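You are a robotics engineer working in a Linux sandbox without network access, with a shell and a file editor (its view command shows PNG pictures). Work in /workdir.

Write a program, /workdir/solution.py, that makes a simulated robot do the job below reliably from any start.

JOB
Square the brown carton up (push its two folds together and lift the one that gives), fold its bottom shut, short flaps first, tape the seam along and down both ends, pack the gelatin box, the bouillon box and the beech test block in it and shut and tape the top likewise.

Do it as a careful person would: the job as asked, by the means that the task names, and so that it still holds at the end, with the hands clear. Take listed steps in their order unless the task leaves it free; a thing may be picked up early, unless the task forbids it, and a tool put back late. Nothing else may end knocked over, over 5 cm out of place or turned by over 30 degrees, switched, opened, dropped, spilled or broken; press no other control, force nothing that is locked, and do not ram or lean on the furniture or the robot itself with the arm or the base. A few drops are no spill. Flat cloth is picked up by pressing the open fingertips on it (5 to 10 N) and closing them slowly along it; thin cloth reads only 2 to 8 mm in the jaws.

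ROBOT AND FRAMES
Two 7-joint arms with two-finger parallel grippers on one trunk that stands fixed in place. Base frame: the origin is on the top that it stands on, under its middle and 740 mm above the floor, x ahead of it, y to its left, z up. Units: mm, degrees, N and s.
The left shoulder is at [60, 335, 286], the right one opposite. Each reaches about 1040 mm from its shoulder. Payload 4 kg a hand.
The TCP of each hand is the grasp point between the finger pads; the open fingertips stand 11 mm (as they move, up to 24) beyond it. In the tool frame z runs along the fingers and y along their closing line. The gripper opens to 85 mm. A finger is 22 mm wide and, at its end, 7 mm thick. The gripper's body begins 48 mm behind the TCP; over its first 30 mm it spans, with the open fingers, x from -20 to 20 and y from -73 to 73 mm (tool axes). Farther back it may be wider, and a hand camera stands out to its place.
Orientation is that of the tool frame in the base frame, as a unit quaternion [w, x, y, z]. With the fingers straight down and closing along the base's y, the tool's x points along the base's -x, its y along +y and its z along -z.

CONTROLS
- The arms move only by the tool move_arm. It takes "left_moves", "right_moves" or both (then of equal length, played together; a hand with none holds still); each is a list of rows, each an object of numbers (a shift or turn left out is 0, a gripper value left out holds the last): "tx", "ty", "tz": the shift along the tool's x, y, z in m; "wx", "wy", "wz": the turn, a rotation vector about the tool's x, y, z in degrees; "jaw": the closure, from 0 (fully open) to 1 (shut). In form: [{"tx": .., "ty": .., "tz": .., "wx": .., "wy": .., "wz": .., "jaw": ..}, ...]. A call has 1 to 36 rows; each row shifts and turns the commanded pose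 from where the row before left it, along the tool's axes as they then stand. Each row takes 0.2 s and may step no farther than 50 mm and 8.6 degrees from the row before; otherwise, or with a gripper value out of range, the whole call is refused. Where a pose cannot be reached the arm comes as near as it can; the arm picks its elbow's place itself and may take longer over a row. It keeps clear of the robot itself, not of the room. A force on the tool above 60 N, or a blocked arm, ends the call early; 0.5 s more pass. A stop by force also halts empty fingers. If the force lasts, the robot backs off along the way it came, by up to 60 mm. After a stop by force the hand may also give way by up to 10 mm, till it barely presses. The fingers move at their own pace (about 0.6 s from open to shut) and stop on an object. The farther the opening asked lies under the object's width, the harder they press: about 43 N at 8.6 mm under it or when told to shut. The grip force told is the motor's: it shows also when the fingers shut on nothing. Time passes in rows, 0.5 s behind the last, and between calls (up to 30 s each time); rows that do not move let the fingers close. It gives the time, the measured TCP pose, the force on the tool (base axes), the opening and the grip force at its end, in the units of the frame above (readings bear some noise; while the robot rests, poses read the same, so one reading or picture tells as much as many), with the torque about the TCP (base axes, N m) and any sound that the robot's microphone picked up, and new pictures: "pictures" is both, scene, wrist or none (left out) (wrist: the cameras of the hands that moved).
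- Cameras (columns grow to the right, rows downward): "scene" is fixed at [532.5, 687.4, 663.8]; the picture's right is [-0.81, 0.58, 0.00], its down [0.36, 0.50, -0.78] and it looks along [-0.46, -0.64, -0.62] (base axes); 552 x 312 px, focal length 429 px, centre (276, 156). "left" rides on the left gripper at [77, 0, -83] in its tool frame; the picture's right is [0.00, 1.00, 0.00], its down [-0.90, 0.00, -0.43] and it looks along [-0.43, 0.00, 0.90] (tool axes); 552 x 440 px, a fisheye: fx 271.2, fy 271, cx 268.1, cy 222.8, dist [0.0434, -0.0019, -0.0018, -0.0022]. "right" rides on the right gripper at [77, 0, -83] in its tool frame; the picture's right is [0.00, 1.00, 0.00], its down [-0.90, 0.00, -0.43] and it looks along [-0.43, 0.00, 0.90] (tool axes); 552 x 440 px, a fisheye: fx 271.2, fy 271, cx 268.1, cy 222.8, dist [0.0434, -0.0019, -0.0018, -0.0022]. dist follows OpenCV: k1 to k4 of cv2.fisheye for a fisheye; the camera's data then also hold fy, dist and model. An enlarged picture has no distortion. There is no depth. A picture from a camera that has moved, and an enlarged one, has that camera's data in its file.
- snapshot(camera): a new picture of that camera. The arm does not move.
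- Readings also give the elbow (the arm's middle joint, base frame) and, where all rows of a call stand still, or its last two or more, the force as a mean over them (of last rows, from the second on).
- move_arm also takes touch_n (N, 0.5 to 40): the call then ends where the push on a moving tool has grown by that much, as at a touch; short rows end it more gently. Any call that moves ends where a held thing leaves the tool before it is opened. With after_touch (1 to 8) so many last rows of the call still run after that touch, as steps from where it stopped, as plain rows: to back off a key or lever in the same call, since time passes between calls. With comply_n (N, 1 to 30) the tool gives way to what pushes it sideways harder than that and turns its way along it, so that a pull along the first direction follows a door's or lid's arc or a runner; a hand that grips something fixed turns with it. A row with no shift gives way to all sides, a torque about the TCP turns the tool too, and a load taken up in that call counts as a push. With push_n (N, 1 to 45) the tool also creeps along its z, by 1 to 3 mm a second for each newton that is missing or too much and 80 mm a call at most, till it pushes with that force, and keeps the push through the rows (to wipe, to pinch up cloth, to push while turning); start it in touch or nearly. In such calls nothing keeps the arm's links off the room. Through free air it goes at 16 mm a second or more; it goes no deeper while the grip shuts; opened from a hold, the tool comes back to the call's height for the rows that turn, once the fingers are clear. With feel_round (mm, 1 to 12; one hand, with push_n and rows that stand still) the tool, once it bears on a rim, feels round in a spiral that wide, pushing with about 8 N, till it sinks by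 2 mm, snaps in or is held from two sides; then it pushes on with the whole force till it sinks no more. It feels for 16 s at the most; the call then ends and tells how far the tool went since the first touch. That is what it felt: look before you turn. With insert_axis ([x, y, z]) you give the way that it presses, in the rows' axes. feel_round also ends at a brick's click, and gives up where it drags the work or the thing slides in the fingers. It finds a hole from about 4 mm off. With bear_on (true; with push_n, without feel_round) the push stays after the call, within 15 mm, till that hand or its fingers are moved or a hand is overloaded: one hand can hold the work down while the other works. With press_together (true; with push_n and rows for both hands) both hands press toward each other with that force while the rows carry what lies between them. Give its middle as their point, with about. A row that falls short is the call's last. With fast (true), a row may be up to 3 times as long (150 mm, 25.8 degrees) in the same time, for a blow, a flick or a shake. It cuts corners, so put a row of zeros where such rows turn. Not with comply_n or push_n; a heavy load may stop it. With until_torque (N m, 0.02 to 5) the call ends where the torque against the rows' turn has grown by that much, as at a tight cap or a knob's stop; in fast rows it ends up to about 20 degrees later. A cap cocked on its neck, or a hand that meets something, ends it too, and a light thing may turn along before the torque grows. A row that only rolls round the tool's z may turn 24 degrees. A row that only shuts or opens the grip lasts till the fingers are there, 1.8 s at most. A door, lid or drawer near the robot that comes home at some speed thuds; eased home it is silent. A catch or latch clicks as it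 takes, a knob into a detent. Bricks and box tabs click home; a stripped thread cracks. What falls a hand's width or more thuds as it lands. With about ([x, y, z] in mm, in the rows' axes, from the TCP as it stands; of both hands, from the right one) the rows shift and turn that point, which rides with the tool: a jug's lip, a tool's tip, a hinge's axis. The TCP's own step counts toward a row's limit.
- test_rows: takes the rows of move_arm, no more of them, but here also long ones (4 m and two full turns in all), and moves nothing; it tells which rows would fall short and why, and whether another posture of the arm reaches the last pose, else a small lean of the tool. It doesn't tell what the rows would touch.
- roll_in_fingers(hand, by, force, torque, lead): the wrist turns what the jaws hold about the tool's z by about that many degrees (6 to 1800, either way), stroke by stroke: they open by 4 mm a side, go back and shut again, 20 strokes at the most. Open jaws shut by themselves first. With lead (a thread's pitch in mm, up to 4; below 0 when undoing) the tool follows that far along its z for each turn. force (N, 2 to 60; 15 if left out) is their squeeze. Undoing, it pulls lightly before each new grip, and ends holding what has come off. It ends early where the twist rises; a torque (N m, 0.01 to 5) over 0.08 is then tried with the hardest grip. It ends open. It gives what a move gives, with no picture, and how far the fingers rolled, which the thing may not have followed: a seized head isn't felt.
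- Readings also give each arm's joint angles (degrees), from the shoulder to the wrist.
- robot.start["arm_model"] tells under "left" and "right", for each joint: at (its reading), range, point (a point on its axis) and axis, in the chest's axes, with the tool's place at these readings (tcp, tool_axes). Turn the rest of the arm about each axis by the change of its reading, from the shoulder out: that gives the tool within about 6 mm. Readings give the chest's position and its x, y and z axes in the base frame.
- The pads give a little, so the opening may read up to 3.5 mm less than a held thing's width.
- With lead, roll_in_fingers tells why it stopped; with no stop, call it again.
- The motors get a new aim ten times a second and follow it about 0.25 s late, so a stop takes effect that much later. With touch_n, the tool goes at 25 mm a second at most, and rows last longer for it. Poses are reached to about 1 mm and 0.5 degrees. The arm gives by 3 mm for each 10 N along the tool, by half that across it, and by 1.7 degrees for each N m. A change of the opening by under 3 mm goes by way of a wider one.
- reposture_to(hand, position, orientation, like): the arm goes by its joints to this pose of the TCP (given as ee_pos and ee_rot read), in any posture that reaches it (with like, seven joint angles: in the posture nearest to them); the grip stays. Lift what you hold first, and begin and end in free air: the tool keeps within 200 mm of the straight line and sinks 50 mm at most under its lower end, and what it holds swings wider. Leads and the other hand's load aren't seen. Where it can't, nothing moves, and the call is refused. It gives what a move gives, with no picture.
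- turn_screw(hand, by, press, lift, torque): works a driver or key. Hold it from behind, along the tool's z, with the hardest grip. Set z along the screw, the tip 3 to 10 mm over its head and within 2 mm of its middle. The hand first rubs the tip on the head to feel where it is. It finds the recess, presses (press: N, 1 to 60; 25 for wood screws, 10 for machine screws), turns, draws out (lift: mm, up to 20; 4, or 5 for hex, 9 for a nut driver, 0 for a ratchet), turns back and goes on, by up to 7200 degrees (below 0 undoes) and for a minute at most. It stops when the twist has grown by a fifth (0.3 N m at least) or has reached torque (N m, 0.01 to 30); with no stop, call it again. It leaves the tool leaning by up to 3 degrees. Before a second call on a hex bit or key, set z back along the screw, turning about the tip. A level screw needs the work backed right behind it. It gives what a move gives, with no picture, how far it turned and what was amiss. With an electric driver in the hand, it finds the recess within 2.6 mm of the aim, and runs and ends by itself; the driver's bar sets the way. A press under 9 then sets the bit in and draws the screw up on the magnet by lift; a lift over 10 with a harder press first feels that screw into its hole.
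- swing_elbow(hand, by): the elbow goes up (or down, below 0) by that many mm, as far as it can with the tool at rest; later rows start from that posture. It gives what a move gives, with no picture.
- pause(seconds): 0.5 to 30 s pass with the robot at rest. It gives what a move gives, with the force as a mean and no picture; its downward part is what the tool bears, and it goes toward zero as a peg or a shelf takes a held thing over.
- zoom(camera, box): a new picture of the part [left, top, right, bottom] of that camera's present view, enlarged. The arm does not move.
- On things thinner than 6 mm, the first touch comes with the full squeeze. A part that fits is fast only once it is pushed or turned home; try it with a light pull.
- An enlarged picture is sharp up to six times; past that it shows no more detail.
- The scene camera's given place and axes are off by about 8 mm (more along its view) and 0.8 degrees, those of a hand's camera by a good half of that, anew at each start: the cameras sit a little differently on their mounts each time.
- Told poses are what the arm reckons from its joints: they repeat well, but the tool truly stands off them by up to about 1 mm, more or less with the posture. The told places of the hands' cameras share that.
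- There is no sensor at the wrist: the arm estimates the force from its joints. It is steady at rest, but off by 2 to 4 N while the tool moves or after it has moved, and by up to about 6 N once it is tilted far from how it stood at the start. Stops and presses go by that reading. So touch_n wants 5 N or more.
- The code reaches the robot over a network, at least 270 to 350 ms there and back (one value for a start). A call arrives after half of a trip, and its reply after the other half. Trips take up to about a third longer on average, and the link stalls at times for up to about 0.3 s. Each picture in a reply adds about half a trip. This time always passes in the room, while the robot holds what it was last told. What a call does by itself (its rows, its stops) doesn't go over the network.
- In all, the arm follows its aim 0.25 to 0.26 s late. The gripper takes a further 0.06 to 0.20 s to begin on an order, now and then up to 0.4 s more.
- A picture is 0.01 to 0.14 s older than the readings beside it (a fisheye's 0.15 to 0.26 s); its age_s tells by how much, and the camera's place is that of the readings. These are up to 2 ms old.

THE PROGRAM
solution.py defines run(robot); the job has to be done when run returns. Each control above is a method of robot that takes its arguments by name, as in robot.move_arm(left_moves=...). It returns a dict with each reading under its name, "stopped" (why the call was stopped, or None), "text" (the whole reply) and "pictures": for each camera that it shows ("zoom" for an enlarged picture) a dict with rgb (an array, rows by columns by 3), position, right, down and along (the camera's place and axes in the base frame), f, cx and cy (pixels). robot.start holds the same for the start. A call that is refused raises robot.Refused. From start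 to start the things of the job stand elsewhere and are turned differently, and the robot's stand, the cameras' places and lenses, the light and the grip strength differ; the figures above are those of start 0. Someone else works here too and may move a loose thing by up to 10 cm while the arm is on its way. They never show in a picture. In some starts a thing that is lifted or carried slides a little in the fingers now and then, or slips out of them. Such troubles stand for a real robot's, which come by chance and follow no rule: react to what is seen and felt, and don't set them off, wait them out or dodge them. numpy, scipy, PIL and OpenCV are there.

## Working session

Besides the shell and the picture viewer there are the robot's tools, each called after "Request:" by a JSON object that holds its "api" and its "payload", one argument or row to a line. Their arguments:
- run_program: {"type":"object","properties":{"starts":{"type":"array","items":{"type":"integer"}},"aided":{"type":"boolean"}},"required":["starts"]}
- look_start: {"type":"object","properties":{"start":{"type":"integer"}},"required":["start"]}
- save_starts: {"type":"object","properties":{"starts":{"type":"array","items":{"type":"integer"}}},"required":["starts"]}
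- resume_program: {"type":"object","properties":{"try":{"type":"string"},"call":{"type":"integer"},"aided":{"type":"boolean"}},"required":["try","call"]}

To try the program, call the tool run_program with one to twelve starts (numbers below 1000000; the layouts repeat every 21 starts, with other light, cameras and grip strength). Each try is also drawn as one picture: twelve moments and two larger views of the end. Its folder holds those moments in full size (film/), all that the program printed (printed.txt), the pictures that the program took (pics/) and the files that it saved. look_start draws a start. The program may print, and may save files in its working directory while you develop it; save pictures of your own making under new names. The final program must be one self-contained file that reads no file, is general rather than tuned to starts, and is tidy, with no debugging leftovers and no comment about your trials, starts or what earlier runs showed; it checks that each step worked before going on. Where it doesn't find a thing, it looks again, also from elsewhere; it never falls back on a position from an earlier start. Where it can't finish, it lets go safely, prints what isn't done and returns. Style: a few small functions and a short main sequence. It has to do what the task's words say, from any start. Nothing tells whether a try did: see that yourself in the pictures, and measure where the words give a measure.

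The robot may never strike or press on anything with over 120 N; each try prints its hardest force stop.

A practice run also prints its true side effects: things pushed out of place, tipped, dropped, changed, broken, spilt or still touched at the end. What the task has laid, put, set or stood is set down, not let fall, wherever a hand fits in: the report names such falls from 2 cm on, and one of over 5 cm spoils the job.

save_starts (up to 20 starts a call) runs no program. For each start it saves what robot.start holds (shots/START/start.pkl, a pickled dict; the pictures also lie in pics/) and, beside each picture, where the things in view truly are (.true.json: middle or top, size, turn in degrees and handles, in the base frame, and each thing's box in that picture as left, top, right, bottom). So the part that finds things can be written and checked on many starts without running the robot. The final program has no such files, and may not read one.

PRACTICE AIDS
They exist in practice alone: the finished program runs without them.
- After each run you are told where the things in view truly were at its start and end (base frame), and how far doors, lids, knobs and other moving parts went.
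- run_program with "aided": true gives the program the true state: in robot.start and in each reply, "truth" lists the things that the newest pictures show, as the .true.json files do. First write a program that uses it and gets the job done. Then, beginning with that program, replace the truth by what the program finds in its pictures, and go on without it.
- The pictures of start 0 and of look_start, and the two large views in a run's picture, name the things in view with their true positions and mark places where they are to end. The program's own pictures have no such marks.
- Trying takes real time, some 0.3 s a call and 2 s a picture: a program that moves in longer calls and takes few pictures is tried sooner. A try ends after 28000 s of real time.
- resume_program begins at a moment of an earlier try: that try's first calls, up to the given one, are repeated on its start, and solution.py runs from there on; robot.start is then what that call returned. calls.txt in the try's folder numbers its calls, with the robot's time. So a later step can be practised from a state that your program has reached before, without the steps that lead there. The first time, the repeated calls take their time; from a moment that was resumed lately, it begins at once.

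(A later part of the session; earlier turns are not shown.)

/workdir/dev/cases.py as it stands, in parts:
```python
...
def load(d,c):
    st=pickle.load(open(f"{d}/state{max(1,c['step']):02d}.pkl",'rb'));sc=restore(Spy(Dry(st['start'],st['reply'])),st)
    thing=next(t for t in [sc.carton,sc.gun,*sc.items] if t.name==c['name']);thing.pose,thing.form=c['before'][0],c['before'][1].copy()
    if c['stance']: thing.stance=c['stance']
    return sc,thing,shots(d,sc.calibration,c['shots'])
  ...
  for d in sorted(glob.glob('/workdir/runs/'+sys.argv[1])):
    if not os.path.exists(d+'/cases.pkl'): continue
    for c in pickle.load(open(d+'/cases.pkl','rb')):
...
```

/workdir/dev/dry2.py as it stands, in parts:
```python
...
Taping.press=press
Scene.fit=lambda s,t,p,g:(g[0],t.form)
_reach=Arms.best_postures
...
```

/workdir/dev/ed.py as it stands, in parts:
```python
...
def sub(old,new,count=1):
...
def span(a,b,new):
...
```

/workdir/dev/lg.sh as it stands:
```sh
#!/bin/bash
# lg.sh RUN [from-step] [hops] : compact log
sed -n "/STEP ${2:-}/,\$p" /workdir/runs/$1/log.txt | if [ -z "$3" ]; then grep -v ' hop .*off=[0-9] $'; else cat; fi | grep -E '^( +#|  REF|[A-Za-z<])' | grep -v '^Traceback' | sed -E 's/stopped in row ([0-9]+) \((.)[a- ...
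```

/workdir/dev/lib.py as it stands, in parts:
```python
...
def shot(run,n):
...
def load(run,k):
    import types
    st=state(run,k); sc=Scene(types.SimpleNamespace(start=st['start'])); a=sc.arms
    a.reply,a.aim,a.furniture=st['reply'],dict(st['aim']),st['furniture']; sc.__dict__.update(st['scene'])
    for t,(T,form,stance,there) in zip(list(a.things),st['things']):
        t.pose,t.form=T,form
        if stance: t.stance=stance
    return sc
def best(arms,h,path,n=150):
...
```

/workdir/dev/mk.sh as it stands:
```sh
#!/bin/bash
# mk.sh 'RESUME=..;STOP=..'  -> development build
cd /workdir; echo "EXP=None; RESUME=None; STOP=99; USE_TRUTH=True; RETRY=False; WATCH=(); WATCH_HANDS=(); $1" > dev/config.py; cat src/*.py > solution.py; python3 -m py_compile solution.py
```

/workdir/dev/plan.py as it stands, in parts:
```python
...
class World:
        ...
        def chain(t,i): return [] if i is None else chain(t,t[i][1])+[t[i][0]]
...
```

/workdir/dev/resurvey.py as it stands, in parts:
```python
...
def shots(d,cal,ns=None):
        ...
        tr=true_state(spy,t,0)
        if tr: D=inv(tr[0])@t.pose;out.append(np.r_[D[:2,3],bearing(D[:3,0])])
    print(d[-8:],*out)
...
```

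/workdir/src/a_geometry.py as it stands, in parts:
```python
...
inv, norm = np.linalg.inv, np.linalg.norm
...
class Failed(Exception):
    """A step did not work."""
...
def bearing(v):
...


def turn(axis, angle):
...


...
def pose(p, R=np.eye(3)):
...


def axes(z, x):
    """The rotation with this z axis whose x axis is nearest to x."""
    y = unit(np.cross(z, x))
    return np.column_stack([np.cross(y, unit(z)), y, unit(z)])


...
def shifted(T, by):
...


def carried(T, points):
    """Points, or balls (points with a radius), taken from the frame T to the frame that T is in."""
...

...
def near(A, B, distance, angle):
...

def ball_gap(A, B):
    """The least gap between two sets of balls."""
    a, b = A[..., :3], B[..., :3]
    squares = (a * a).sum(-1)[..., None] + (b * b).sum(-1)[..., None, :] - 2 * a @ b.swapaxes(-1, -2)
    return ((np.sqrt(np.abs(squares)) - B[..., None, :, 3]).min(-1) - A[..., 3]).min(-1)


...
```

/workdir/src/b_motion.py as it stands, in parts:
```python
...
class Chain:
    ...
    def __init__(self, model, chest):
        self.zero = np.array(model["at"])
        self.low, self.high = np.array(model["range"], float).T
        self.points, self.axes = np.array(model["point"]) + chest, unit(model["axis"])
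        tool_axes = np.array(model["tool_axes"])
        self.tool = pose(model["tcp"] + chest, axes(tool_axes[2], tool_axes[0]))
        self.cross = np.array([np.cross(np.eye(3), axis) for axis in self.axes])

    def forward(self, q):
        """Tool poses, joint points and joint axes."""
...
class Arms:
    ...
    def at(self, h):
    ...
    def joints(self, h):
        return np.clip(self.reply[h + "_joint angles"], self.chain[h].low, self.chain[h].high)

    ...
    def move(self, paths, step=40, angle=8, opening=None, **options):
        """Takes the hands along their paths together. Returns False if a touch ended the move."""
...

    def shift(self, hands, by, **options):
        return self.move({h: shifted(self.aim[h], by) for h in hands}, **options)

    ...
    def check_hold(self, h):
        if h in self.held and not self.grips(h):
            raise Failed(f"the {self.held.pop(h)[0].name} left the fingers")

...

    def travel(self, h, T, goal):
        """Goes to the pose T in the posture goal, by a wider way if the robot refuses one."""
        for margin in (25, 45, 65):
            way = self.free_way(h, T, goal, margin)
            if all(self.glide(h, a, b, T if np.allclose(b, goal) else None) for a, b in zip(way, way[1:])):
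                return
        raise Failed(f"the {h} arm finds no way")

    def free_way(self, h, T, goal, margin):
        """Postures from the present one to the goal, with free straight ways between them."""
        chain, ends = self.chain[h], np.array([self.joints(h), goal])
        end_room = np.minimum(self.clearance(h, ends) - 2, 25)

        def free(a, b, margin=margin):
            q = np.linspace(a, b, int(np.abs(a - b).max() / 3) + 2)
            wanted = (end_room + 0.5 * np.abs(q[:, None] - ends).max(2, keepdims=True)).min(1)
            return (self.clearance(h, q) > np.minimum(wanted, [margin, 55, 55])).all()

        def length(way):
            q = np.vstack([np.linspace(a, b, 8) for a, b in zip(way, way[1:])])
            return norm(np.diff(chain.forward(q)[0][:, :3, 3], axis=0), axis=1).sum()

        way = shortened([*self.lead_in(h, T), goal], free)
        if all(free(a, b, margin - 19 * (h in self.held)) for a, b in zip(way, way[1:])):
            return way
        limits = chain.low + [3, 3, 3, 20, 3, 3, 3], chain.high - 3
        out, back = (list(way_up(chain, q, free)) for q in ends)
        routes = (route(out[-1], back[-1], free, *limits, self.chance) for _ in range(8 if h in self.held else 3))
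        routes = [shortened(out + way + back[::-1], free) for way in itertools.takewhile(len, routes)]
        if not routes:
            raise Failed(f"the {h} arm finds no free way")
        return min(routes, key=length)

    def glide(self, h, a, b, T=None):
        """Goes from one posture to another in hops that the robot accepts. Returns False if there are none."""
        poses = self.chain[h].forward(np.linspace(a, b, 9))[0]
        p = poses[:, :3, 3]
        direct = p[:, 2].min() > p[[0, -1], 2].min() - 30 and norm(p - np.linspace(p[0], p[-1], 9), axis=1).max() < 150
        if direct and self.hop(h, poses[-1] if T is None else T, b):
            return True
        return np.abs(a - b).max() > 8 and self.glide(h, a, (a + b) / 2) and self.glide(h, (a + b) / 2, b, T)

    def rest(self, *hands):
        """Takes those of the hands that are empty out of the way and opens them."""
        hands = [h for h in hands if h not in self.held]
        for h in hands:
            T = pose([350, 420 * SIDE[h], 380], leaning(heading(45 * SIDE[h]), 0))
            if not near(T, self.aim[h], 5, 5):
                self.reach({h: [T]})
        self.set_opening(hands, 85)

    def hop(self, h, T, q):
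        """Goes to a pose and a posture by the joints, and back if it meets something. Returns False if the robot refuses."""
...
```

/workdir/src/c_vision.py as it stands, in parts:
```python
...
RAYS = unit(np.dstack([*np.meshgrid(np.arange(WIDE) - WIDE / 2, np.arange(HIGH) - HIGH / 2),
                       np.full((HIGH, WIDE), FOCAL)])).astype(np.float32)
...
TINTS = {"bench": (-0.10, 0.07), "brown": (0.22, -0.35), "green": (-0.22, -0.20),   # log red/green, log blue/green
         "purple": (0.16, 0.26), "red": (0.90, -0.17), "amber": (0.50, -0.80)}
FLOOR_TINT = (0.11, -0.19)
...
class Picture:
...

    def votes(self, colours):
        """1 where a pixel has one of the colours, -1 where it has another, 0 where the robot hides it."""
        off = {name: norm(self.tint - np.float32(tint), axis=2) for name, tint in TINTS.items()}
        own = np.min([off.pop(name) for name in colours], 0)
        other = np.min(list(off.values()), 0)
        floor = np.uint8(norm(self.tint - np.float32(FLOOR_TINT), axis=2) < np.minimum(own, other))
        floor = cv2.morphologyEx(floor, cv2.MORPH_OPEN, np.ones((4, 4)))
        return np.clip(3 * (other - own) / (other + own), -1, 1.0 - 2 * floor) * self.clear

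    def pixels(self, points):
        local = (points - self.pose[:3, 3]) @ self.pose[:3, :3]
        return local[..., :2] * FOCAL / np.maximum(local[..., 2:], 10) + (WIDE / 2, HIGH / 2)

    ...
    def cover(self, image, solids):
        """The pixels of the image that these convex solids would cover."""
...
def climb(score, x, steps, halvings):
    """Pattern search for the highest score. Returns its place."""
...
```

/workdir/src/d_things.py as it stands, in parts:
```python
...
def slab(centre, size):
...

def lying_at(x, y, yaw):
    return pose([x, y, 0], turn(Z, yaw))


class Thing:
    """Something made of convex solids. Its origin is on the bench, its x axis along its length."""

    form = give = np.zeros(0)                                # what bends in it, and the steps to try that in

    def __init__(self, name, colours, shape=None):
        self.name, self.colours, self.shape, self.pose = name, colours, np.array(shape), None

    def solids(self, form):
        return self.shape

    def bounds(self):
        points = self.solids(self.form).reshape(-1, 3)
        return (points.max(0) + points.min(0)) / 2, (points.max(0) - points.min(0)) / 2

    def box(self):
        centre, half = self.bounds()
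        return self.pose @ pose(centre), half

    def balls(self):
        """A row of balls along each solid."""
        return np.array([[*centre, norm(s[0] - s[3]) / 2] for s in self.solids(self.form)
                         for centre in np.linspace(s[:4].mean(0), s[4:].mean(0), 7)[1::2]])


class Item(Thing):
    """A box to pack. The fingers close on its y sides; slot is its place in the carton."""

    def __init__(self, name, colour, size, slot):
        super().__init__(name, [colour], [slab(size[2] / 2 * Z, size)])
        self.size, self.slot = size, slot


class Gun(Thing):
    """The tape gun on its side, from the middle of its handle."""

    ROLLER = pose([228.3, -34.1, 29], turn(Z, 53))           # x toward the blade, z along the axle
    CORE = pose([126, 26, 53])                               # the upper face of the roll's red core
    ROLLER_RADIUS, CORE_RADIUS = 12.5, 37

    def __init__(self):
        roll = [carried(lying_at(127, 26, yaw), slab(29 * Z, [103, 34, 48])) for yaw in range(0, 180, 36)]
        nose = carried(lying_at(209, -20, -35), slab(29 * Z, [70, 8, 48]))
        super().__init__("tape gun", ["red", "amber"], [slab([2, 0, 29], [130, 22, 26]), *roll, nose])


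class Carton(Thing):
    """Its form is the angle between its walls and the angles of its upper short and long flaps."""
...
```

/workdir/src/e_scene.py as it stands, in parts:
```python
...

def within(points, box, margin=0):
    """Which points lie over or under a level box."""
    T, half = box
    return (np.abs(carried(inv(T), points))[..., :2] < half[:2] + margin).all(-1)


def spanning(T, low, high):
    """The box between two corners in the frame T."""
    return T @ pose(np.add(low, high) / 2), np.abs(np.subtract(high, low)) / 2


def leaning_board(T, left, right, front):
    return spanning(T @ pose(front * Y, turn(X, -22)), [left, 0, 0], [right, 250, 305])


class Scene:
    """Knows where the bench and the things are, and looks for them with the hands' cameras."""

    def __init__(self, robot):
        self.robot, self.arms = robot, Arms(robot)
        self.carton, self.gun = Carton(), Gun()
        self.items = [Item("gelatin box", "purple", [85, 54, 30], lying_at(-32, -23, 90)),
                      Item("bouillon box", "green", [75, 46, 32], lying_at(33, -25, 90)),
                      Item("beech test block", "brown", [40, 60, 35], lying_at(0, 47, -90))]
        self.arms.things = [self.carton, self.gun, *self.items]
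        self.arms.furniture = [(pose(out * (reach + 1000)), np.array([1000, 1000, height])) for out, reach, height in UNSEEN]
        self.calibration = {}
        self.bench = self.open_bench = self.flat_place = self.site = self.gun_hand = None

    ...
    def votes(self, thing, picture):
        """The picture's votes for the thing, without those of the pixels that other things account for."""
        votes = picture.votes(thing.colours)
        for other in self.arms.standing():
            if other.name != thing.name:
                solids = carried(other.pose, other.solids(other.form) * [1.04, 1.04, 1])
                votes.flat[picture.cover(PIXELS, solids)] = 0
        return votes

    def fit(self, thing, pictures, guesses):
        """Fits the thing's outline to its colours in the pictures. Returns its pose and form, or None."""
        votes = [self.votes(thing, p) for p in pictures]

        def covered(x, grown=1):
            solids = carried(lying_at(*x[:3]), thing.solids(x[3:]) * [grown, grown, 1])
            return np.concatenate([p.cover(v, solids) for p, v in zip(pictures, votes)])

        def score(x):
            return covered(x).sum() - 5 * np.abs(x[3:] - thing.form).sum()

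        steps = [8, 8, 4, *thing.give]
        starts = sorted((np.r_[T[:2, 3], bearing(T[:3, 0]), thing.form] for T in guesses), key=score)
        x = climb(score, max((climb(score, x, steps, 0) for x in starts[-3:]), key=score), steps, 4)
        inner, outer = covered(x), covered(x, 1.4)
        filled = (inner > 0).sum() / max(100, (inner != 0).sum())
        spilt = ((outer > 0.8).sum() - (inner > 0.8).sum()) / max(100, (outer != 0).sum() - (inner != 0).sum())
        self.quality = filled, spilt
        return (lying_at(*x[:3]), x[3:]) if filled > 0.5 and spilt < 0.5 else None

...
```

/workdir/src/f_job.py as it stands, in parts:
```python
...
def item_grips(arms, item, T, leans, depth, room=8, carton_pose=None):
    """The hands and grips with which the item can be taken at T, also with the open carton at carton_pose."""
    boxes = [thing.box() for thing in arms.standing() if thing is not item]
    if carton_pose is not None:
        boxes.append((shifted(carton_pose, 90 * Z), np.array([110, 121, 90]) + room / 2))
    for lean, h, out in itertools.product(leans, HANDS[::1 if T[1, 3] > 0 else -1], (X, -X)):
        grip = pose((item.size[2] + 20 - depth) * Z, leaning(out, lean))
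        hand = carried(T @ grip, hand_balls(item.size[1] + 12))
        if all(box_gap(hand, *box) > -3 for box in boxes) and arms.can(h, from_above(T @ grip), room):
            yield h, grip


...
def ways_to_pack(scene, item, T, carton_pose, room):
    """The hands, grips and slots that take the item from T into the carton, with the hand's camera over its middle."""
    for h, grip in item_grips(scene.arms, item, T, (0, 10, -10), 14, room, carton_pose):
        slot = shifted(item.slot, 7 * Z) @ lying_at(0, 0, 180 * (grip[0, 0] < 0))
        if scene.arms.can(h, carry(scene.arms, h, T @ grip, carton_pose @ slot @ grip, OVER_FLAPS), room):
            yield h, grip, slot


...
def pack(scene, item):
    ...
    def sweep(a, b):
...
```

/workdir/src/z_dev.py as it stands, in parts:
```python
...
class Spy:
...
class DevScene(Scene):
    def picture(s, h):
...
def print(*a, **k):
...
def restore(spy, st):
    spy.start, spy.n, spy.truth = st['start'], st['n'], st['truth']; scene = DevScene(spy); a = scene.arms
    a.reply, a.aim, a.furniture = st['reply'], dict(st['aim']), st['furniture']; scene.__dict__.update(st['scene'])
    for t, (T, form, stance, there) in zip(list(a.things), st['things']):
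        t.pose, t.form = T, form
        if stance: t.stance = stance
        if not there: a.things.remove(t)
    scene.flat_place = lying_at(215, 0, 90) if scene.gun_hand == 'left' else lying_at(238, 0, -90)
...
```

```bash
cd /workdir; cat dev/ed.py; dev/lg.sh 053_start3 11 | cut -c1-140 | head -120 | grep -v ' hop '; grep STEP runs/053_start3/log.txt
```

```text
import glob
def sub(old,new,count=1):
    hits=[f for f in glob.glob('/workdir/src/*.py') if old in open(f).read()]
    assert len(hits)==1,(hits,old[:70])
    s=open(hits[0]).read();assert count==0 or s.count(old)==count,(s.count(old),old[:70]);open(hits[0],'w').write(s.replace(old,new))
def span(a,b,new):
    hits=[f for f in glob.glob('/workdir/src/[a-y]*.py') if a in open(f).read()]
    assert len(hits)==1,(hits,a[:70])
    s=open(hits[0]).read();assert s.count(a)==1,a;i=s.index(a);j=s.index(b,i) if b else len(s);open(hits[0],'w').write(s[:i]+new+s[j:])
STEP 11 turn the carton over: call 239 clock 759 real 1099
 #240 t=762 l[299.8 63.5 443.] F[-1 -1 1] w=24.8/0 r[299.7 -239.4 442.2] F[-1 -1 0] w=25.6/0
see carton [250, 251] q=[0.95, 0.0] at [242.5 -88.] 0.0 [91.2 90. 90.] ERR [2.8 -1.] -1.0 true [90. 90. 90.2]
 #252 t=798 l[241.7 27.8 98.4] F[-2 0 1] w=24.8/0 r[248.2 -198.7 98.3] F[1 0 1] w=25.6/0
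 #253 t=801 l[243. 17.4 98.] F[-4 23 2] w=26.0/2 r[249.7 -189.9 97.7] F[0 -25 5] w=25.6/7
 #254 t=808 l[236.3 14.9 89.3] F[-2 21 0] w=26.4/2 r[236.9 -191.6 88.7] F[1 -24 0] w=27.2/3
 #255 t=810 l[237. 16.3 80.] F[-2 3 0] w=24.4/0 r[236.9 -192.4 80.5] F[2 -4 2] w=24.0/0 TOUCH r6
 #256 t=813 l[236.2 70.1 80.4] F[-2 -1 1] w=24.8/0 r[236.8 -246.3 80.8] F[2 1 2] w=24.8/0
see carton [260, 265] q=[0.96, 0.0] at [229. -88.5] 0.8 [88.2 0. 4.5] ERR [-0.7 -0.5] -0.2 true [90. 0. 0.9]
STEP 12 open the top wide: call 265 clock 842 real 1207
 #266 t=845 l[299.2 63.3 442.4] F[0 -1 -1] w=41.6/0 r[299.2 -239. 442.9] F[0 1 1] w=41.6/0
see carton [271, 272] q=[0.94, 0.0] at [226.5 -86.5] 0.3 [88. 0. 4.] ERR [-3.1 1.6] -0.7 true [90. 0. 0.9]
 #273 t=873 l[227.5 24.9 138.9] F[-1 2 7] w=42.4/1 r[231.1 -202.1 137.2] F[0 -2 7] w=42.0/1
 #274 t=875 l[227.7 0.4 170.7] F[0 0 -1] w=41.6/0 r[230.4 -177.6 170.4] F[-1 -2 -2] w=41.6/0
 #275 t=877 l[228. 0.4 233.5] F[-1 0 0] w=41.6/0 r[229.6 -177.7 232.9] F[1 2 -1] w=41.6/0
see carton [277, 279] q=[0.95, 0.01] at [229. -88.] 0.8 [88.2 0. -38.] ERR [0.3 0.] -0.2 true [90. 0. -38.2]
STEP 13 pack the gelatin box: call 279 clock 886 real 1278
 #282 t=901 l[349.9 419.9 380.4] F[0 -1 -1] w=85.2/0 r[350.3 -420.1 379.9] F[0 1 -1] w=84.8/0
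see gelatin box [285] q=[0.9, 0.0] at [-15. -128.5] 45.3 [] ERR [1.8 -1.1] 0.3
 #286 t=917 l[-15.3 -128.2 36.] F[0 -1 0] w=85.2/0
 #287 t=919 l[-15.1 -128.4 36.3] F[0 -1 0] w=58.4/0
 #288 t=921 l[-15.2 -128.4 36.3] F[0 -1 -1] w=54.4/0
 #289 t=923 l[-15.1 -128.5 36.5] F[0 -1 -1] w=52.8/3
 #290 t=925 l[-15.2 -128.5 36.7] F[0 0 0] w=51.6/9
 #291 t=927 l[-14.8 -128.3 146.6] F[0 0 0] w=51.2/10
see carton [294] q=[0.96, 0.01] at [231.5 -90.5] 0.3 [90.5 0. -45.5] ERR [2.8 -2.5] -0.7 true [90. 0. -38.2]
 #296 t=942 l[196.9 -111.6 65.1] F[-1 0 0] w=51.2/9
 #297 t=945 l[196.9 -111. 43.6] F[1 1 1] w=51.2/9 TOUCH l10
 #298 t=946 l[197.1 -111.3 43.6] F[1 0 2] w=59.2/0
 #299 t=950 l[197. -111.4 244.3] F[0 1 0] w=58.8/0
STEP 14 pack the bouillon box: call 299 clock 950 real 1375
 #301 t=958 l[349.7 419.7 380.3] F[1 -1 0] w=84.8/0 r[350.3 -420.2 380.] F[-1 0 0] w=84.8/0
see bouillon box [304] q=[0.93, 0.0] at [-176. 610.5] 134.8 [] ERR [0.4 -1.8] -0.2
 #305 t=970 l[-176. 607.9 148.] F[0 0 0] w=78.0/0
 #306 t=976 l[-175.8 610.5 37.6] F[1 -1 2] w=78.0/0
 #307 t=978 l[-175.8 610.6 37.9] F[0 -1 2] w=50.0/0
 #308 t=980 l[-175.9 610.5 38.] F[0 -1 2] w=47.2/1
 #309 t=981 l[-176. 610.5 38.2] F[1 -1 2] w=44.8/4
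 #310 t=983 l[-176. 610.5 38.4] F[0 -1 2] w=43.6/11
 #311 t=985 l[-175.8 610. 148.1] F[0 0 -2] w=43.6/11
see carton [316] q=[0.94, -0.0] at [231. -83.] -1.2 [94.8 0. -39.5] ERR [2.4 5.] -2.2 true [90. 0. -38.2]
 #318 t=1008 l[262.4 -112.4 66.8] F[0 1 -1] w=43.6/11
 #319 t=1011 l[262.4 -112.5 45.5] F[0 -2 2] w=43.6/11 TOUCH l10
 #320 t=1013 l[262.4 -112.4 45.7] F[0 -2 2] w=52.0/0
 #321 t=1016 l[261.6 -112.2 245.7] F[-1 -2 -1] w=52.0/0
STEP 15 pack the beech test block: call 321 clock 1016 real 1484
 #323 t=1023 l[349.9 419.8 380.3] F[-1 -1 0] w=85.2/0 r[350.3 -420.1 380.] F[0 0 -3] w=84.8/0
see beech test block [325] q=[0.83, 0.0] at [415.5 -17.5] 0.2 [] ERR [-0.5 -1.5] -0.7
 #326 t=1034 r[415.4 -17.9 40.4] F[-2 0 1] w=84.8/0
 #327 t=1036 r[415.3 -17.7 40.8] F[-2 0 -1] w=64.0/0
 #328 t=1038 r[415.3 -17.7 40.8] F[-2 0 0] w=61.2/0
 #329 t=1040 r[415.3 -17.7 40.8] F[-2 -1 0] w=60.0/6
 #330 t=1042 r[415.3 -17.7 40.9] F[-2 -1 0] w=60.0/18
 #331 t=1044 r[415.8 -17.8 151.6] F[-1 0 -2] w=60.0/18
see carton [334] q=[0.85, 0.01] at [225.5 -84.] 0.8 [91.5 0. -56.5] ERR [-3.1 4.1] -0.2 true [90. 0. -38.2]
 #336 t=1062 r[228.2 -41. 70.] F[-2 0 0] w=60.0/18
 #337 t=1066 r[228.6 -41. 44.4] F[-3 0 2] w=60.0/19 TOUCH r10
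 #338 t=1067 r[228.4 -40.8 45.1] F[-3 -2 2] w=68.4/0
 #339 t=1070 r[228.8 -41.6 244.7] F[-1 0 -1] w=68.4/0
STEP 16 fold the top shut: call 339 clock 1070 real 1543
 #340 t=1071 l[350. 419.7 380.2] F[0 0 0] w=24.8/0 r[228.7 -41.3 244.2] F[-1 0 0] w=25.2/0
see carton [345, 346] q=[0.88, 0.01] at [231. -86.] -0.2 [91.2 0. -33.] ERR [2.4 1.] -1.2 true [90. 0. -38.2]
 #347 t=1100 l[312.1 -86.4 69.8] F[-4 -1 0] w=24.4/0 r[145.6 -89.5 70.1] F[2 0 -1] w=24.8/0
 #348 t=1104 l[279.2 -86.9 133.9] F[0 -1 0] w=24.8/0 r[179.2 -88.5 133.6] F[-1 0 -3] w=25.2/0
 #349 t=1106 l[279.3 -87.2 233.8] F[-1 0 -1] w=24.8/0 r[178.5 -89.3 232.9] F[-2 -2 -2] w=25.2/0
 #350 t=1107 l[279.4 -87.3 233.5] F[-1 0 -1] w=41.6/0 r[178.5 -89.3 233.] F[-1 -1 -2] w=42.0/0
see carton [355, 356] q=[0.7, 0.0] at [227.5 -87.] 1.0 [87.8 90. -39.] ERR [-2.2 0.] 0.0 true [90. 87. -38.2]
 #357 t=1136 l[229.3 -65.3 132.3] F[0 1 5] w=42.0/1 r[228.9 -110.4 130.7] F[-1 -2 7] w=42.4/1
 #358 t=1139 l[227.9 -17.9 166.5] F[0 1 1] w=41.6/0 r[229.8 -157.5 165.7] F[0 3 -3] w=42.0/0
 #359 t=1141 l[227.9 -18.2 233.8] F[-1 0 -1] w=41.6/0 r[229.2 -157.4 233.3] F[0 0 -1] w=42.0/0
see carton [361, 363] q=[0.94, 0.0] at [230.5 -84.5] 0.5 [89.5 90. 47.] ERR [0.9 2.5] -0.5 true [90. 87. 44.1]
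STEP 17 tape the top: call 363 clock 1149 real 1646
 #367 t=1169 l[350.4 420.1 380.7] F[-1 -1 0] w=85.2/0 r[349.6 -420.1 380.1] F[0 1 -2] w=85.2/0
see tape gun [370] q=[0.83, -0.05] at [-252.2 501.1] -125.0 [] ERR [6.4 0.5] -0.0
 #371 t=1180 l[-265.9 480.3 140.8] F[-2 0 1] w=54.0/0
 #372 t=1185 l[-268.4 477.8 30.7] F[0 -1 0] w=54.0/0
 #373 t=1187 l[-268.1 477.8 30.8] F[-1 -1 0] w=22.0/21
 #374 t=1189 l[-267.9 478.9 141.4] F[-1 0 -5] w=22.0/21
see carton [376] q=[0.93, -0.0] at [227. -87.5] 0.0 [90.8 90. 45.] ERR [-2.7 -0.4] -1.0 true [90. 87. 44.1]
 #377 t=1201 r[297.7 -87.8 119.5] F[0 1 16] w=86.8/1
SHUT [225. -87.] 0.5000000000000001 [90.2 90. 90.] had [230.5 -84.5] 0.5000000000000001 (np.float64(0.9827690650871643), np.float64(0.011191
 #383 t=1226 l[109.2 -83.3 255.3] F[-2 -1 -4] w=22.0/21
 #384 t=1228 l[131.8 -83.3 254.7] F[-9 0 -4] w=22.0/21
 #385 t=1231 l[134.4 -82.5 298.7] F[-7 -1 -3] w=22.0/21 heard: rip
 #386 t=1234 l[143.9 -83.5 319.2] F[-1 -1 -4] w=22.0/20 heard: rip
 #387 t=1235 l[154.9 -83.5 316.6] F[-2 0 -3] w=22.0/20
 #388 t=1236 l[155.5 -82.9 314.7] F[-2 0 2] w=22.0/21
 #389 t=1237 l[155.1 -82.8 314.6] F[-1 0 7] w=22.0/21
 #390 t=1240 l[199.5 -82.1 314.6] F[-3 0 7] w=22.0/20 heard: rip, rip
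 #391 t=1243 l[249.2 -81.6 314.2] F[-4 -1 9] w=22.0/20 heard: rip
 #392 t=1245 r[296.5 -88.1 155.2] F[-1 -1 0] w=85.2/0
 #393 t=1248 r[249.7 -143. 142.7] F[0 -1 3] w=16.8/0
 #394 t=1250 r[250.2 -143.1 130.1] F[-1 -2 15] w=16.8/0
 #395 t=1252 l[299.2 -81.8 312.3] F[-3 1 7] w=22.0/21 heard: rip
 #396 t=1257 l[394.5 -80.5 292.5] F[-3 0 6] w=22.4/21 heard: rip, rip
 #397 t=1262 l[480.8 -78.6 255.] F[-3 0 5] w=22.8/21 heard: rip, rip
 #398 t=1265 l[500.5 -80. 238.7] F[-2 0 -3] w=22.0/21
 #399 t=1267 l[490.5 -79.1 242.3] F[0 -2 -4] w=22.0/21 heard: rip
 #400 t=1268 l[486.4 -78.8 241.9] F[4 -2 -3] w=22.0/20
 #401 t=1271 l[485.4 -79.1 200.] F[3 -1 -3] w=22.4/21 heard: rip, snap, rip
 #402 t=1273 l[527.2 -79. 199.4] F[-2 0 -4] w=22.4/21
 #403 t=1274 l[527.4 -79.2 299.9] F[-2 -1 -4] w=22.4/21 heard: snap
 #404 t=1277 r[250. -147.7 191.7] F[0 -1 0] w=16.8/0
 #406 t=1281 r[350.3 -420. 379.3] F[-2 0 -1] w=85.2/0
 #410 t=1296 l[-268.9 478.2 52.9] F[-3 0 -4] w=22.0/21
 #411 t=1299 l[-269.1 478.7 30.9] F[0 0 -2] w=22.0/21 TOUCH l10
 #412 t=1300 l[-268.2 477.5 31.] F[0 0 1] w=29.6/0
 #413 t=1302 l[-268.5 478.6 141.] F[-2 0 0] w=29.6/0
see carton [415, 419] q=[0.95, 0.0] at [231.5 -86.5] 2.2 [88.2 90. 90.] ERR [0. 1.5] 1.3 true [90.1 90. 90.2]
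STEP 0 find the things: call 0 clock 0 real 0
STEP 1 move the gelatin box out of the way: call 19 clock 68 real 101
STEP 2 move the bouillon box out of the way: call 35 clock 124 real 166
STEP 3 move the beech test block out of the way: call 58 clock 217 real 281
STEP 4 bring the carton within reach: call 75 clock 264 real 337
STEP 5 push the carton open: call 89 clock 311 real 398
STEP 6 square it up: call 103 clock 353 real 475
STEP 7 stand it bottom up: call 121 clock 413 real 570
STEP 8 turn it for taping: call 146 clock 487 real 673
STEP 9 fold the bottom shut: call 160 clock 525 real 729
STEP 10 tape the bottom: call 181 clock 601 real 837
STEP 11 turn the carton over: call 239 clock 759 real 1099
STEP 12 open the top wide: call 265 clock 842 real 1207
STEP 13 pack the gelatin box: call 279 clock 886 real 1278
STEP 14 pack the bouillon box: call 299 clock 950 real 1375
STEP 15 pack the beech test block: call 321 clock 1016 real 1484
STEP 16 fold the top shut: call 339 clock 1070 real 1543
STEP 17 tape the top: call 363 clock 1149 real 1646
```

```bash
cd /workdir; cat > /tmp/a.py <<'E'
exec(open('/workdir/dev/lib.py').read())
ims=[]
for run,n in (('053_start3',334),('053_start3',345),('053_start3',346)):
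    p=shot(run,n); u,v=p.pixels(np.array([230,-88,40.])).astype(int)
    rgb=np.pad(p.rgb,((200,200),(200,200),(0,0)))
    ims.append(rgb[v+200-170:v+200+170,u+200-190:u+200+190])
cv2.imwrite('/tmp/s.png',np.hstack(ims)[...,::-1])
E
python3 /tmp/a.py
```

```text
(no output)
```

View /tmp/s.png

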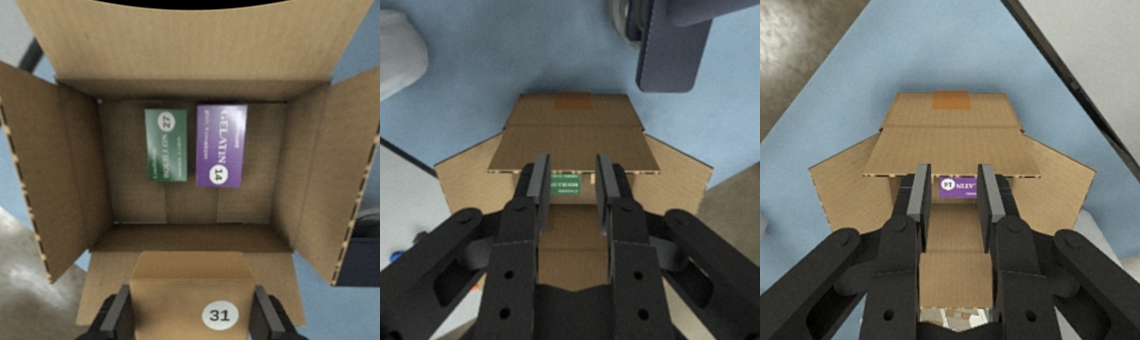

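```bash
cd /workdir; cp -r src /tmp/src_056; cat > /tmp/e.py <<'E'
import sys; sys.path.insert(0,'/workdir/dev')
from ed import *
# --- vision
span('''    def votes(self, colours):''','''    def pixels(self, points):''','''    def unlike(self, tints):
        return np.min([norm(self.tint - np.float32(tint), axis=2) for tint in tints], 0)

    def votes(self, colours):
        """1 where a pixel has one of the colours, -1 where it has another, 0 where the robot hides it."""
        own = self.unlike(TINTS[name] for name in colours)
        other = self.unlike(TINTS[name] for name in TINTS if name not in colours)
        return np.clip(3 * (other - own) / (other + own), -1, 1) * self.clear

    def floor(self, bench):
        """Which pixels show the floor past the bench's edge. It is nearly as brown as card and wood."""
        eye, rays = self.pose[:3, 3], RAYS @ self.pose[:3, :3].T
        past = ~within(eye - rays * eye[2] / np.minimum(rays[..., 2:], -0.01), bench)
        pale = self.unlike([FLOOR_TINT]) < self.unlike(TINTS.values())
        return cv2.morphologyEx(np.uint8(past & pale & self.clear), cv2.MORPH_OPEN, np.ones((4, 4))) > 0

''')
span('''def within(points, box, margin=0):''','''def leaning_board''','')
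sub('''def ball_gap(A, B):''','''def spanning(T, low, high):
    """The box between two corners in the frame T."""
    return T @ pose(np.add(low, high) / 2), np.abs(np.subtract(high, low)) / 2


def within(points, box, margin=0):
    """Which points lie over or under a level box."""
    T, half = box
    return (np.abs(carried(inv(T), points))[..., :2] < half[:2] + margin).all(-1)


def ball_gap(A, B):''')
sub('''        votes = picture.votes(thing.colours)
''','''        votes = np.where(picture.floor(self.bench), -1, picture.votes(thing.colours))
''')
span('''        steps = [8, 8, 4, *thing.give]''','''        inner, outer =''','''        def best(form):
            starts = sorted((np.r_[T[:2, 3], bearing(T[:3, 0]), form] for T in guesses), key=score)
            return climb(score, max((climb(score, x, steps, 0) for x in starts[-3:]), key=score), steps, 4)

        steps = [8, 8, 4, *thing.give]
        x = max(map(best, thing.stances() if len(pictures) > 2 else [thing.form]), key=score)
''')
sub('''        return (lying_at(*x[:3]), x[3:]) if filled > 0.5 and spilt < 0.5 else None''',
'''        on_bench = within(carried(lying_at(*x[:3]), thing.bounds()[0][None]), self.bench, 20).all()
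        return (lying_at(*x[:3]), x[3:]) if on_bench and filled > 0.5 and spilt < 0.5 else None''')
# --- things
sub('''    def bounds(self):''','''    def stances(self):
        """The forms that it may be found in."""
        return [self.form]

    def bounds(self):''')
span('''class Item(Thing):''','''class Gun(Thing):''','''class Item(Thing):
    """A box to pack. Its form is its size as it lies, and the fingers close on its y sides."""

    give = np.zeros(3)

    def __init__(self, name, colour, size, slot):
        super().__init__(name, [colour])
        self.form, self.slot = np.array(size, float), slot

    def solids(self, form):
        return slab(form[2] / 2 * Z, form)[None]

    def stances(self):
        return [size for size in itertools.permutations(self.form) if (size[0] > size[1]) == (self.form[0] > self.form[1])]

    def packed(self):
        """Its pose in the carton: near the middle, clear of the short flaps' sweep."""
        side, y, yaw = self.slot
        return pose([side * (self.form[1] / 2 + 7.5), y, 7], turn(Z, yaw))


''')
sub('''lying_at(-32, -23, 90))''','''(-1, -23, 90))''')
sub('''lying_at(33, -25, 90))''','''(1, -25, 90))''')
sub('''lying_at(0, 47, -90))''','''(0, 47, -90))''')
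sub('shifted(item.slot, 7 * Z) @','item.packed() @')
sub('item.size[','item.form[',0)
# --- motion
sub('''        self.low, self.high = np.array(model["range"], float).T
''','''        self.low, self.high = np.array(model["range"]).T + [[1, 1, 1, 10, 1, 1, 1], 7 * [-1.0]]
''')
sub('''        return np.clip(self.reply[h + "_joint angles"], self.chain[h].low, self.chain[h].high)''','''        return np.array(self.reply[h + "_joint angles"])''')
sub('[3, 3, 3, 20, 3, 3, 3], chain.high - 3','[2, 2, 2, 10, 2, 2, 2], chain.high - 2')
sub('''            raise Failed(f"the {self.held.pop(h)[0].name} left the fingers")''','''            thing, grip = self.held.pop(h)
            T = self.at(h) @ inv(grip)
            thing.pose = lying_at(*T[:2, 3], bearing(T[:3, 0]))
            raise Failed(f"the {thing.name} left the fingers")''')
span('''def lying_at(x, y, yaw):''','''class Thing:''','')
sub('''def axes(z, x):''','''def lying_at(x, y, yaw):
    return pose([x, y, 0], turn(Z, yaw))


def axes(z, x):''')
span('''    def travel(self, h, T, goal):''','''        """Postures from the present one''','''    def travel(self, h, T, goal):
        """Goes to the pose T in the posture goal, and plans anew where the robot takes another posture on the way."""
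        for _ in range(4):
            way = self.free_way(h, T, goal)
            if all(self.glide(h, a, b, T if np.allclose(b, goal) else None) for a, b in zip(way, way[1:])):
                return
        if not near(self.aim[h], T, 1, 1):
            raise Failed(f"the {h} arm finds no way")

    def free_way(self, h, T, goal):
''')
sub('def free(a, b, margin=margin):','def free(a, b, margin=25):')
sub('free(a, b, margin - 19 * (h in self.held))','free(a, b, 6 if h in self.held else 25)')
span('''    def glide(self, h, a, b, T=None):''','''    def rest(self''','''    def glide(self, h, a, b, T=None):
        """Goes from one posture to another in hops, or in rows where the robot refuses them. Returns False if it strays."""
        poses = self.chain[h].forward(np.linspace(a, b, 9))[0]
        p, end = poses[:, :3, 3], poses[-1] if T is None else T
        direct = p[:, 2].min() > p[[0, -1], 2].min() - 30 and norm(p - np.linspace(p[0], p[-1], 9), axis=1).max() < 150
        if not (direct and self.hop(h, end, b)):
            if np.abs(a - b).max() > 10:
                return self.glide(h, a, (a + b) / 2) and self.glide(h, (a + b) / 2, b, T)
            self.feel({h: end})
        return np.abs(self.joints(h) - b).max() < 25

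''')
sub('''    def shift(self, hands, by, **options):''','''    def feel(self, paths, **options):
        """Moves slowly where the way should be free, and gives up at a touch."""
        if not self.move(paths, step=15, touch_n=14, **options):
            raise Failed("a hand met something on its way")

    def shift(self, hands, by, **options):''')
E
python3 /tmp/e.py; sed -i 's/yaw = v\[.yaw.\] + 90 \* (thing.size\[0\] < thing.size\[1\])/yaw = v["yaw"] + 90 * (thing.form[0] < thing.form[1])/' src/z_dev.py
sed -i 's/        t.pose, t.form = T, form$/        t.pose, t.form = T, form if len(form) else t.form/' src/z_dev.py; sed -i 's/t.pose,t.form=T,form$/t.pose,t.form=T,form if len(form) else t.form/' dev/lib.py
sed -i 's/out.append(np.r_\[D\[:2,3\],bearing(D\[:3,0\])\])/out.append(np.r_[D[:2,3],(bearing(D[:3,0])+90)%180-90].round().astype(int)); out+=[t.form]*(isinstance(t,Item) and int(t.form[2]>35))/' dev/resurvey.py
dev/mk.sh ''; export OMP_NUM_THREADS=1; (python3 dev/resurvey.py '042*' > /tmp/r1.txt &  python3 dev/resurvey.py '036*' > /tmp/r2.txt; python3 dev/resurvey.py '056*' >> /tmp/r2.txt; wait); cat /tmp/r1.txt /tmp/r2.txt | sed -E 's/ +/ /g; s/\[ /[/g'
```

```text
2_start1 [-11 -2 -90] [206 22 -10] [-6 0 -13] [7 3 -79] [0 122 43]
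_start10 [-2 1 45] [-13 0 -27] [-7 3 -80] [-489 -186 40]
_start11 [-3 -2 -90] [205 14 -10] [-1 -3 79] [-12 -5 -30] [-2 0 -74]
_start13 [4 6 45] [6 -4 9] [1 -4 71] [-3 5 30]
_start15 [-11 -2 -90] [205 14 -10] [-9 -3 51] [10 2 79] [-4 -9 86]
_start17 [-8 6 45] [-2 1 -34] [-11 -1 -35] [1 8 -11]
_start18 [-8 6 45] [-13 1 -8] [-10 2 33] [-441 46 37]
2_start4 [-8 6 45] [5 -4 -11] [-8 3 -54] [3 13 -73]
2_start5 [-8 6 45] [0 -3 -42] [14 4 28] [-240 413 -30]
2_start6 [-11 -2 -90] [198 23 -10] [-10 -2 3] [-4 1 69] [87 -67 -77]
2_start7 [-8 6 45] [1 -1 -34] [4 2 66] [1 -2 -50]
2_start8 [-8 6 45] [-13 0 -44] [-9 -1 40] [-510 144 21]
6_start0 [-11 -2 -90] [197 15 -10] [-9 0 5] [-3 -4 -6] [-1 -3 -48]
_start12 [-18 5 57] [4 -1 32] [-12 -2 -61] [2 -8 -39]
_start14 [2 -1 -83] [24 3 -5] [-13 2 -56] [-12 -2 -1] [-2 4 70]
_start16 [7 -6 -86] [200 41 -1] [2 0 84] [1 -4 -9] [4 10 -5]
_start19 [4 -1 40] [7 6 -76] [9 0 11] [0 -5 -80]
6_start2 [-6 -2 85] [28 -20 9] [-7 -5 -72] [2 -6 85] [0 -9 52]
6_start3 [-8 6 45] [-7 4 57] [-8 1 -50] [-1 7 86]
6_start9 [-13 -2 80] [205 45 6] [-8 -3 72] [1 0 -19] [1 -12 51]
6_start1 [-11 -2 -90] [198 23 -10] [-6 0 -13] [7 3 -79] [-123 7 43]
_start12 [-18 5 57] [4 -1 32] [-12 -2 -61] [2 -8 -39]
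_start14 [2 -1 -83] [24 3 -5] [-13 2 -56] [-12 -2 -1] [-2 4 70]
6_start2 [3 5 85] [28 -20 9] [-7 -5 -72] [2 -6 85] [0 -9 52]
```

```bash
cd /workdir; diff /tmp/src_056/e_scene.py src/e_scene.py | head -70; cat dev/resurvey.py | tail -12 | cut -c1-250
```

```text
29,39d28
< def within(points, box, margin=0):
<     """Which points lie over or under a level box."""
<     T, half = box
<     return (np.abs(carried(inv(T), points))[..., :2] < half[:2] + margin).all(-1)
< 
< 
< def spanning(T, low, high):
<     """The box between two corners in the frame T."""
<     return T @ pose(np.add(low, high) / 2), np.abs(np.subtract(high, low)) / 2
< 
< 
50,52c39,41
<         self.items = [Item("gelatin box", "purple", [85, 54, 30], lying_at(-32, -23, 90)),
<                       Item("bouillon box", "green", [75, 46, 32], lying_at(33, -25, 90)),
<                       Item("beech test block", "brown", [40, 60, 35], lying_at(0, 47, -90))]
---
>         self.items = [Item("gelatin box", "purple", [85, 54, 30], (-1, -23, 90)),
>                       Item("bouillon box", "green", [75, 46, 32], (1, -25, 90)),
>                       Item("beech test block", "brown", [40, 60, 35], (0, 47, -90))]
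121c110
<         votes = picture.votes(thing.colours)
---
>         votes = np.where(picture.floor(self.bench), -1, picture.votes(thing.colours))
138a128,131
>         def best(form):
>             starts = sorted((np.r_[T[:2, 3], bearing(T[:3, 0]), form] for T in guesses), key=score)
>             return climb(score, max((climb(score, x, steps, 0) for x in starts[-3:]), key=score), steps, 4)
> 
140,141c133
<         starts = sorted((np.r_[T[:2, 3], bearing(T[:3, 0]), thing.form] for T in guesses), key=score)
<         x = climb(score, max((climb(score, x, steps, 0) for x in starts[-3:]), key=score), steps, 4)
---
>         x = max(map(best, thing.stances() if len(pictures) > 2 else [thing.form]), key=score)
146c138,139
<         return (lying_at(*x[:3]), x[3:]) if filled > 0.5 and spilt < 0.5 else None
---
>         on_bench = within(carried(lying_at(*x[:3]), thing.bounds()[0][None]), self.bench, 20).all()
>         return (lying_at(*x[:3]), x[3:]) if on_bench and filled > 0.5 and spilt < 0.5 else None
    return out
if __name__=='__main__':
  for d in sorted(glob.glob('/workdir/runs/'+sys.argv[1])):
    st=pickle.load(open(d+'/state01.pkl','rb'));spy=Spy(Dry(st['start'],st['reply']));spy.truth=st['truth'];sc=Scene(spy);sc.take_stock(shots(d,st['scene']['calibration']))
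    out=[]
    for t in sc.arms.things:
        tr=true_state(spy,t,0)
        if tr: D=inv(tr[0])@t.pose;out.append(np.r_[D[:2,3],(bearing(D[:3,0])+90)%180-90].round().astype(int)); out+=[t.form]*(isinstance(t,Item) and int(t.form[2]>35))
    print(d[-8:],*out)
    if len(sys.argv)>2:
        st['furniture']=sc.arms.furniture;st['scene'].update(bench=sc.bench,open_bench=sc.open_bench,site=sc.site)
        st['things']=[(t.pose,t.form,getattr(t,'stance',None),True) for t in sc.arms.things];pickle.dump(st,open(d+'/state01.pkl','wb'))
```

```bash
cd /workdir; sed -i 's/^Scene.fit=lambda s,t,p,g:(g\[0\],t.form)/DevScene.fit=lambda s,t,p,g:(g[0],t.form) if p[0] is None else Scene.fit(s,t,p,g)/' dev/dry2.py
export OMP_NUM_THREADS=1; (python3 dev/resurvey.py '042*' > /tmp/r1.txt &  python3 dev/resurvey.py '036*' > /tmp/r2.txt; python3 dev/resurvey.py '056*' >> /tmp/r2.txt; wait); cat /tmp/r1.txt /tmp/r2.txt | sed -E 's/ +/ /g; s/\[ /[/g'
```

```text
2_start1 [1 0 0] [1 1 0] [-2 0 2] [-1 1 3] [0 1 1]
_start10 [1 0 0] [0 0 1] [0 1 -1] [0 0 0]
_start11 [3 2 0] [4 -2 0] [0 0 1] [0 -1 -1] [0 -1 0]
_start13 [3 1 0] [-1 0 2] [-2 -2 2] [-1 0 -2] [35. 60. 40.]
_start15 [2 2 0] [2 0 -1] [-1 -1 1] [0 0 0] [0 -1 0]
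_start17 [0 1 -1] [1 1 0] [1 1 -2] [0 0 -1]
_start18 [1 1 -1] [1 0 0] [-1 0 0] [-1 0 3]
2_start4 [1 1 0] [1 0 0] [-1 0 -1] [0 1 0] [35. 60. 40.]
2_start5 [1 2 0] [0 -1 0] [-2 -2 3] [75. 32. 46.] [-2 1 2] [35. 60. 40.]
2_start6 [1 1 0] [1 3 -1] [0 -1 1] [0 -1 -1] [0 0 -2]
2_start7 [0 1 0] [-1 1 0] [1 -1 -1] [1 0 -1]
2_start8 [0 0 0] [1 0 2] [1 -1 1] [0 0 1]
6_start0 [2 1 0] [2 1 0] [1 -1 0] [0 0 -1] [0 1 1]
_start12 [1 1 0] [-1 -1 0] [-1 1 1] [0 0 0]
_start14 [2 -1 0] [-6 1 0] [-1 -1 0] [1 0 0] [-2 -2 0]
_start16 [0 0 0] [0 4 0] [2 0 2] [0 1 2] [0 1 0]
_start19 [1 1 0] [1 0 1] [0 0 2] [-1 0 0]
6_start2 [2 0 0] [-2 1 -2] [1 0 0] [0 -2 1] [0 0 0] [35. 60. 40.]
6_start3 [1 -1 0] [-1 -1 0] [-1 1 1] [-1 1 0]
6_start9 [2 0 -1] [3 1 1] [-1 0 1] [0 0 -1] [1 -1 2]
6_start1 [2 0 0] [1 2 0] [-2 1 2] [0 1 1] [1 0 0]
_start12 [1 1 0] [0 -1 1] [0 0 0] [1 0 -2]
_start14 [2 -1 0] [-4 1 0] [0 -1 0] [2 0 0] [-1 -1 1]
6_start2 [1 0 0] [-1 1 -2] [0 0 1] [-1 -1 0] [0 0 0] [35. 60. 40.]
```

```bash
cd /workdir; cat > /tmp/a.py <<'E'
import sys;sys.path.insert(0,'/workdir/dev')
from cases import *
def ratios(sc,thing,ps):
    votes=[sc.votes(thing,p) for p in ps]
    def score(x):
        solids = carried(lying_at(*x[:3]), thing.solids(x[3:]))
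        return sum(p.cover(v, solids).sum() for p, v in zip(ps, votes))
    T=thing.pose; out=[]
    for form in thing.stances():
        xs=[climb(score,np.r_[T[:2,3],bearing(T[:3,0])+a,form],[8,8,4,0,0,0],3) for a in (0,90)]
        out.append(max(map(score,xs)))
    return (100*np.array(out[1:])/out[0]).round().astype(int).tolist()
res={}
for d in sorted(glob.glob('/workdir/runs/'+sys.argv[1])):
    for c in pickle.load(open(d+'/cases.pkl','rb')):
        if c['name'] in('carton','tape gun') or not c['true']: continue
        st=pickle.load(open(f"{d}/state{max(1,c['step']):02d}.pkl",'rb'));sc=restore(Spy(Dry(st['start'],st['reply'])),st)
        thing=next(t for t in sc.items if t.name==c['name']); thing.pose=c['true'][0]
        res.setdefault((c['name'][:3],len(c['shots'])),[]).append(ratios(sc,thing,shots(d,sc.calibration,c['shots'])))
for k,v in sorted(res.items()): print(k,str(v).replace(', ',','))
E
export OMP_NUM_THREADS=1; python3 /tmp/a.py '042*' > /tmp/r1.txt & python3 /tmp/a.py '05[36]*' > /tmp/r2.txt; wait; cat /tmp/r1.txt /tmp/r2.txt
```

```text
('bee', 8) [[81,98],[61,96],[70,100],[78,101],[70,98],[70,101],[72,97],[69,103],[76,103],[73,97],[70,100],[71,97]]
('bou', 8) [[83,67],[85,55],[98,64],[88,78],[78,54],[88,48],[83,54],[83,53],[111,64],[90,63],[92,61],[94,60]]
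('gel', 8) [[65,49],[66,46],[85,48],[69,56],[69,52],[65,51],[67,44],[69,53],[69,56],[67,52],[65,54],[67,48]]
('bee', 1) [[67,99],[68,101],[67,101],[69,100],[69,99],[69,100],[67,101],[66,101],[71,102],[68,102],[68,100]]
('bee', 4) [[86,107],[81,99],[80,99]]
('bee', 8) [[73,99],[72,100],[76,102],[77,103],[72,100],[80,99],[72,96],[73,100],[74,100],[70,98],[69,99],[75,103]]
('bou', 1) [[67,86],[70,86],[70,85],[68,90],[72,88],[70,88],[66,87],[66,86],[66,86],[67,81],[63,78],[67,84],[82,83],[70,81],[69,91],[72,89],[66,80],[70,82],[66,85]]
('bou', 8) [[89,52],[85,60],[94,76],[97,75],[82,59],[82,68],[95,55],[85,61],[77,51],[91,65],[92,61],[95,75]]
('gel', 1) [[48,68],[53,70],[53,70],[52,60],[54,60],[54,67],[55,65],[60,64],[55,72],[54,70],[54,69],[59,75],[55,71],[56,52],[54,49],[55,63],[59,64]]
('gel', 8) [[71,55],[73,59],[70,56],[74,58],[67,49],[66,51],[67,51],[73,58],[86,55],[74,54],[67,56],[69,55]]
```

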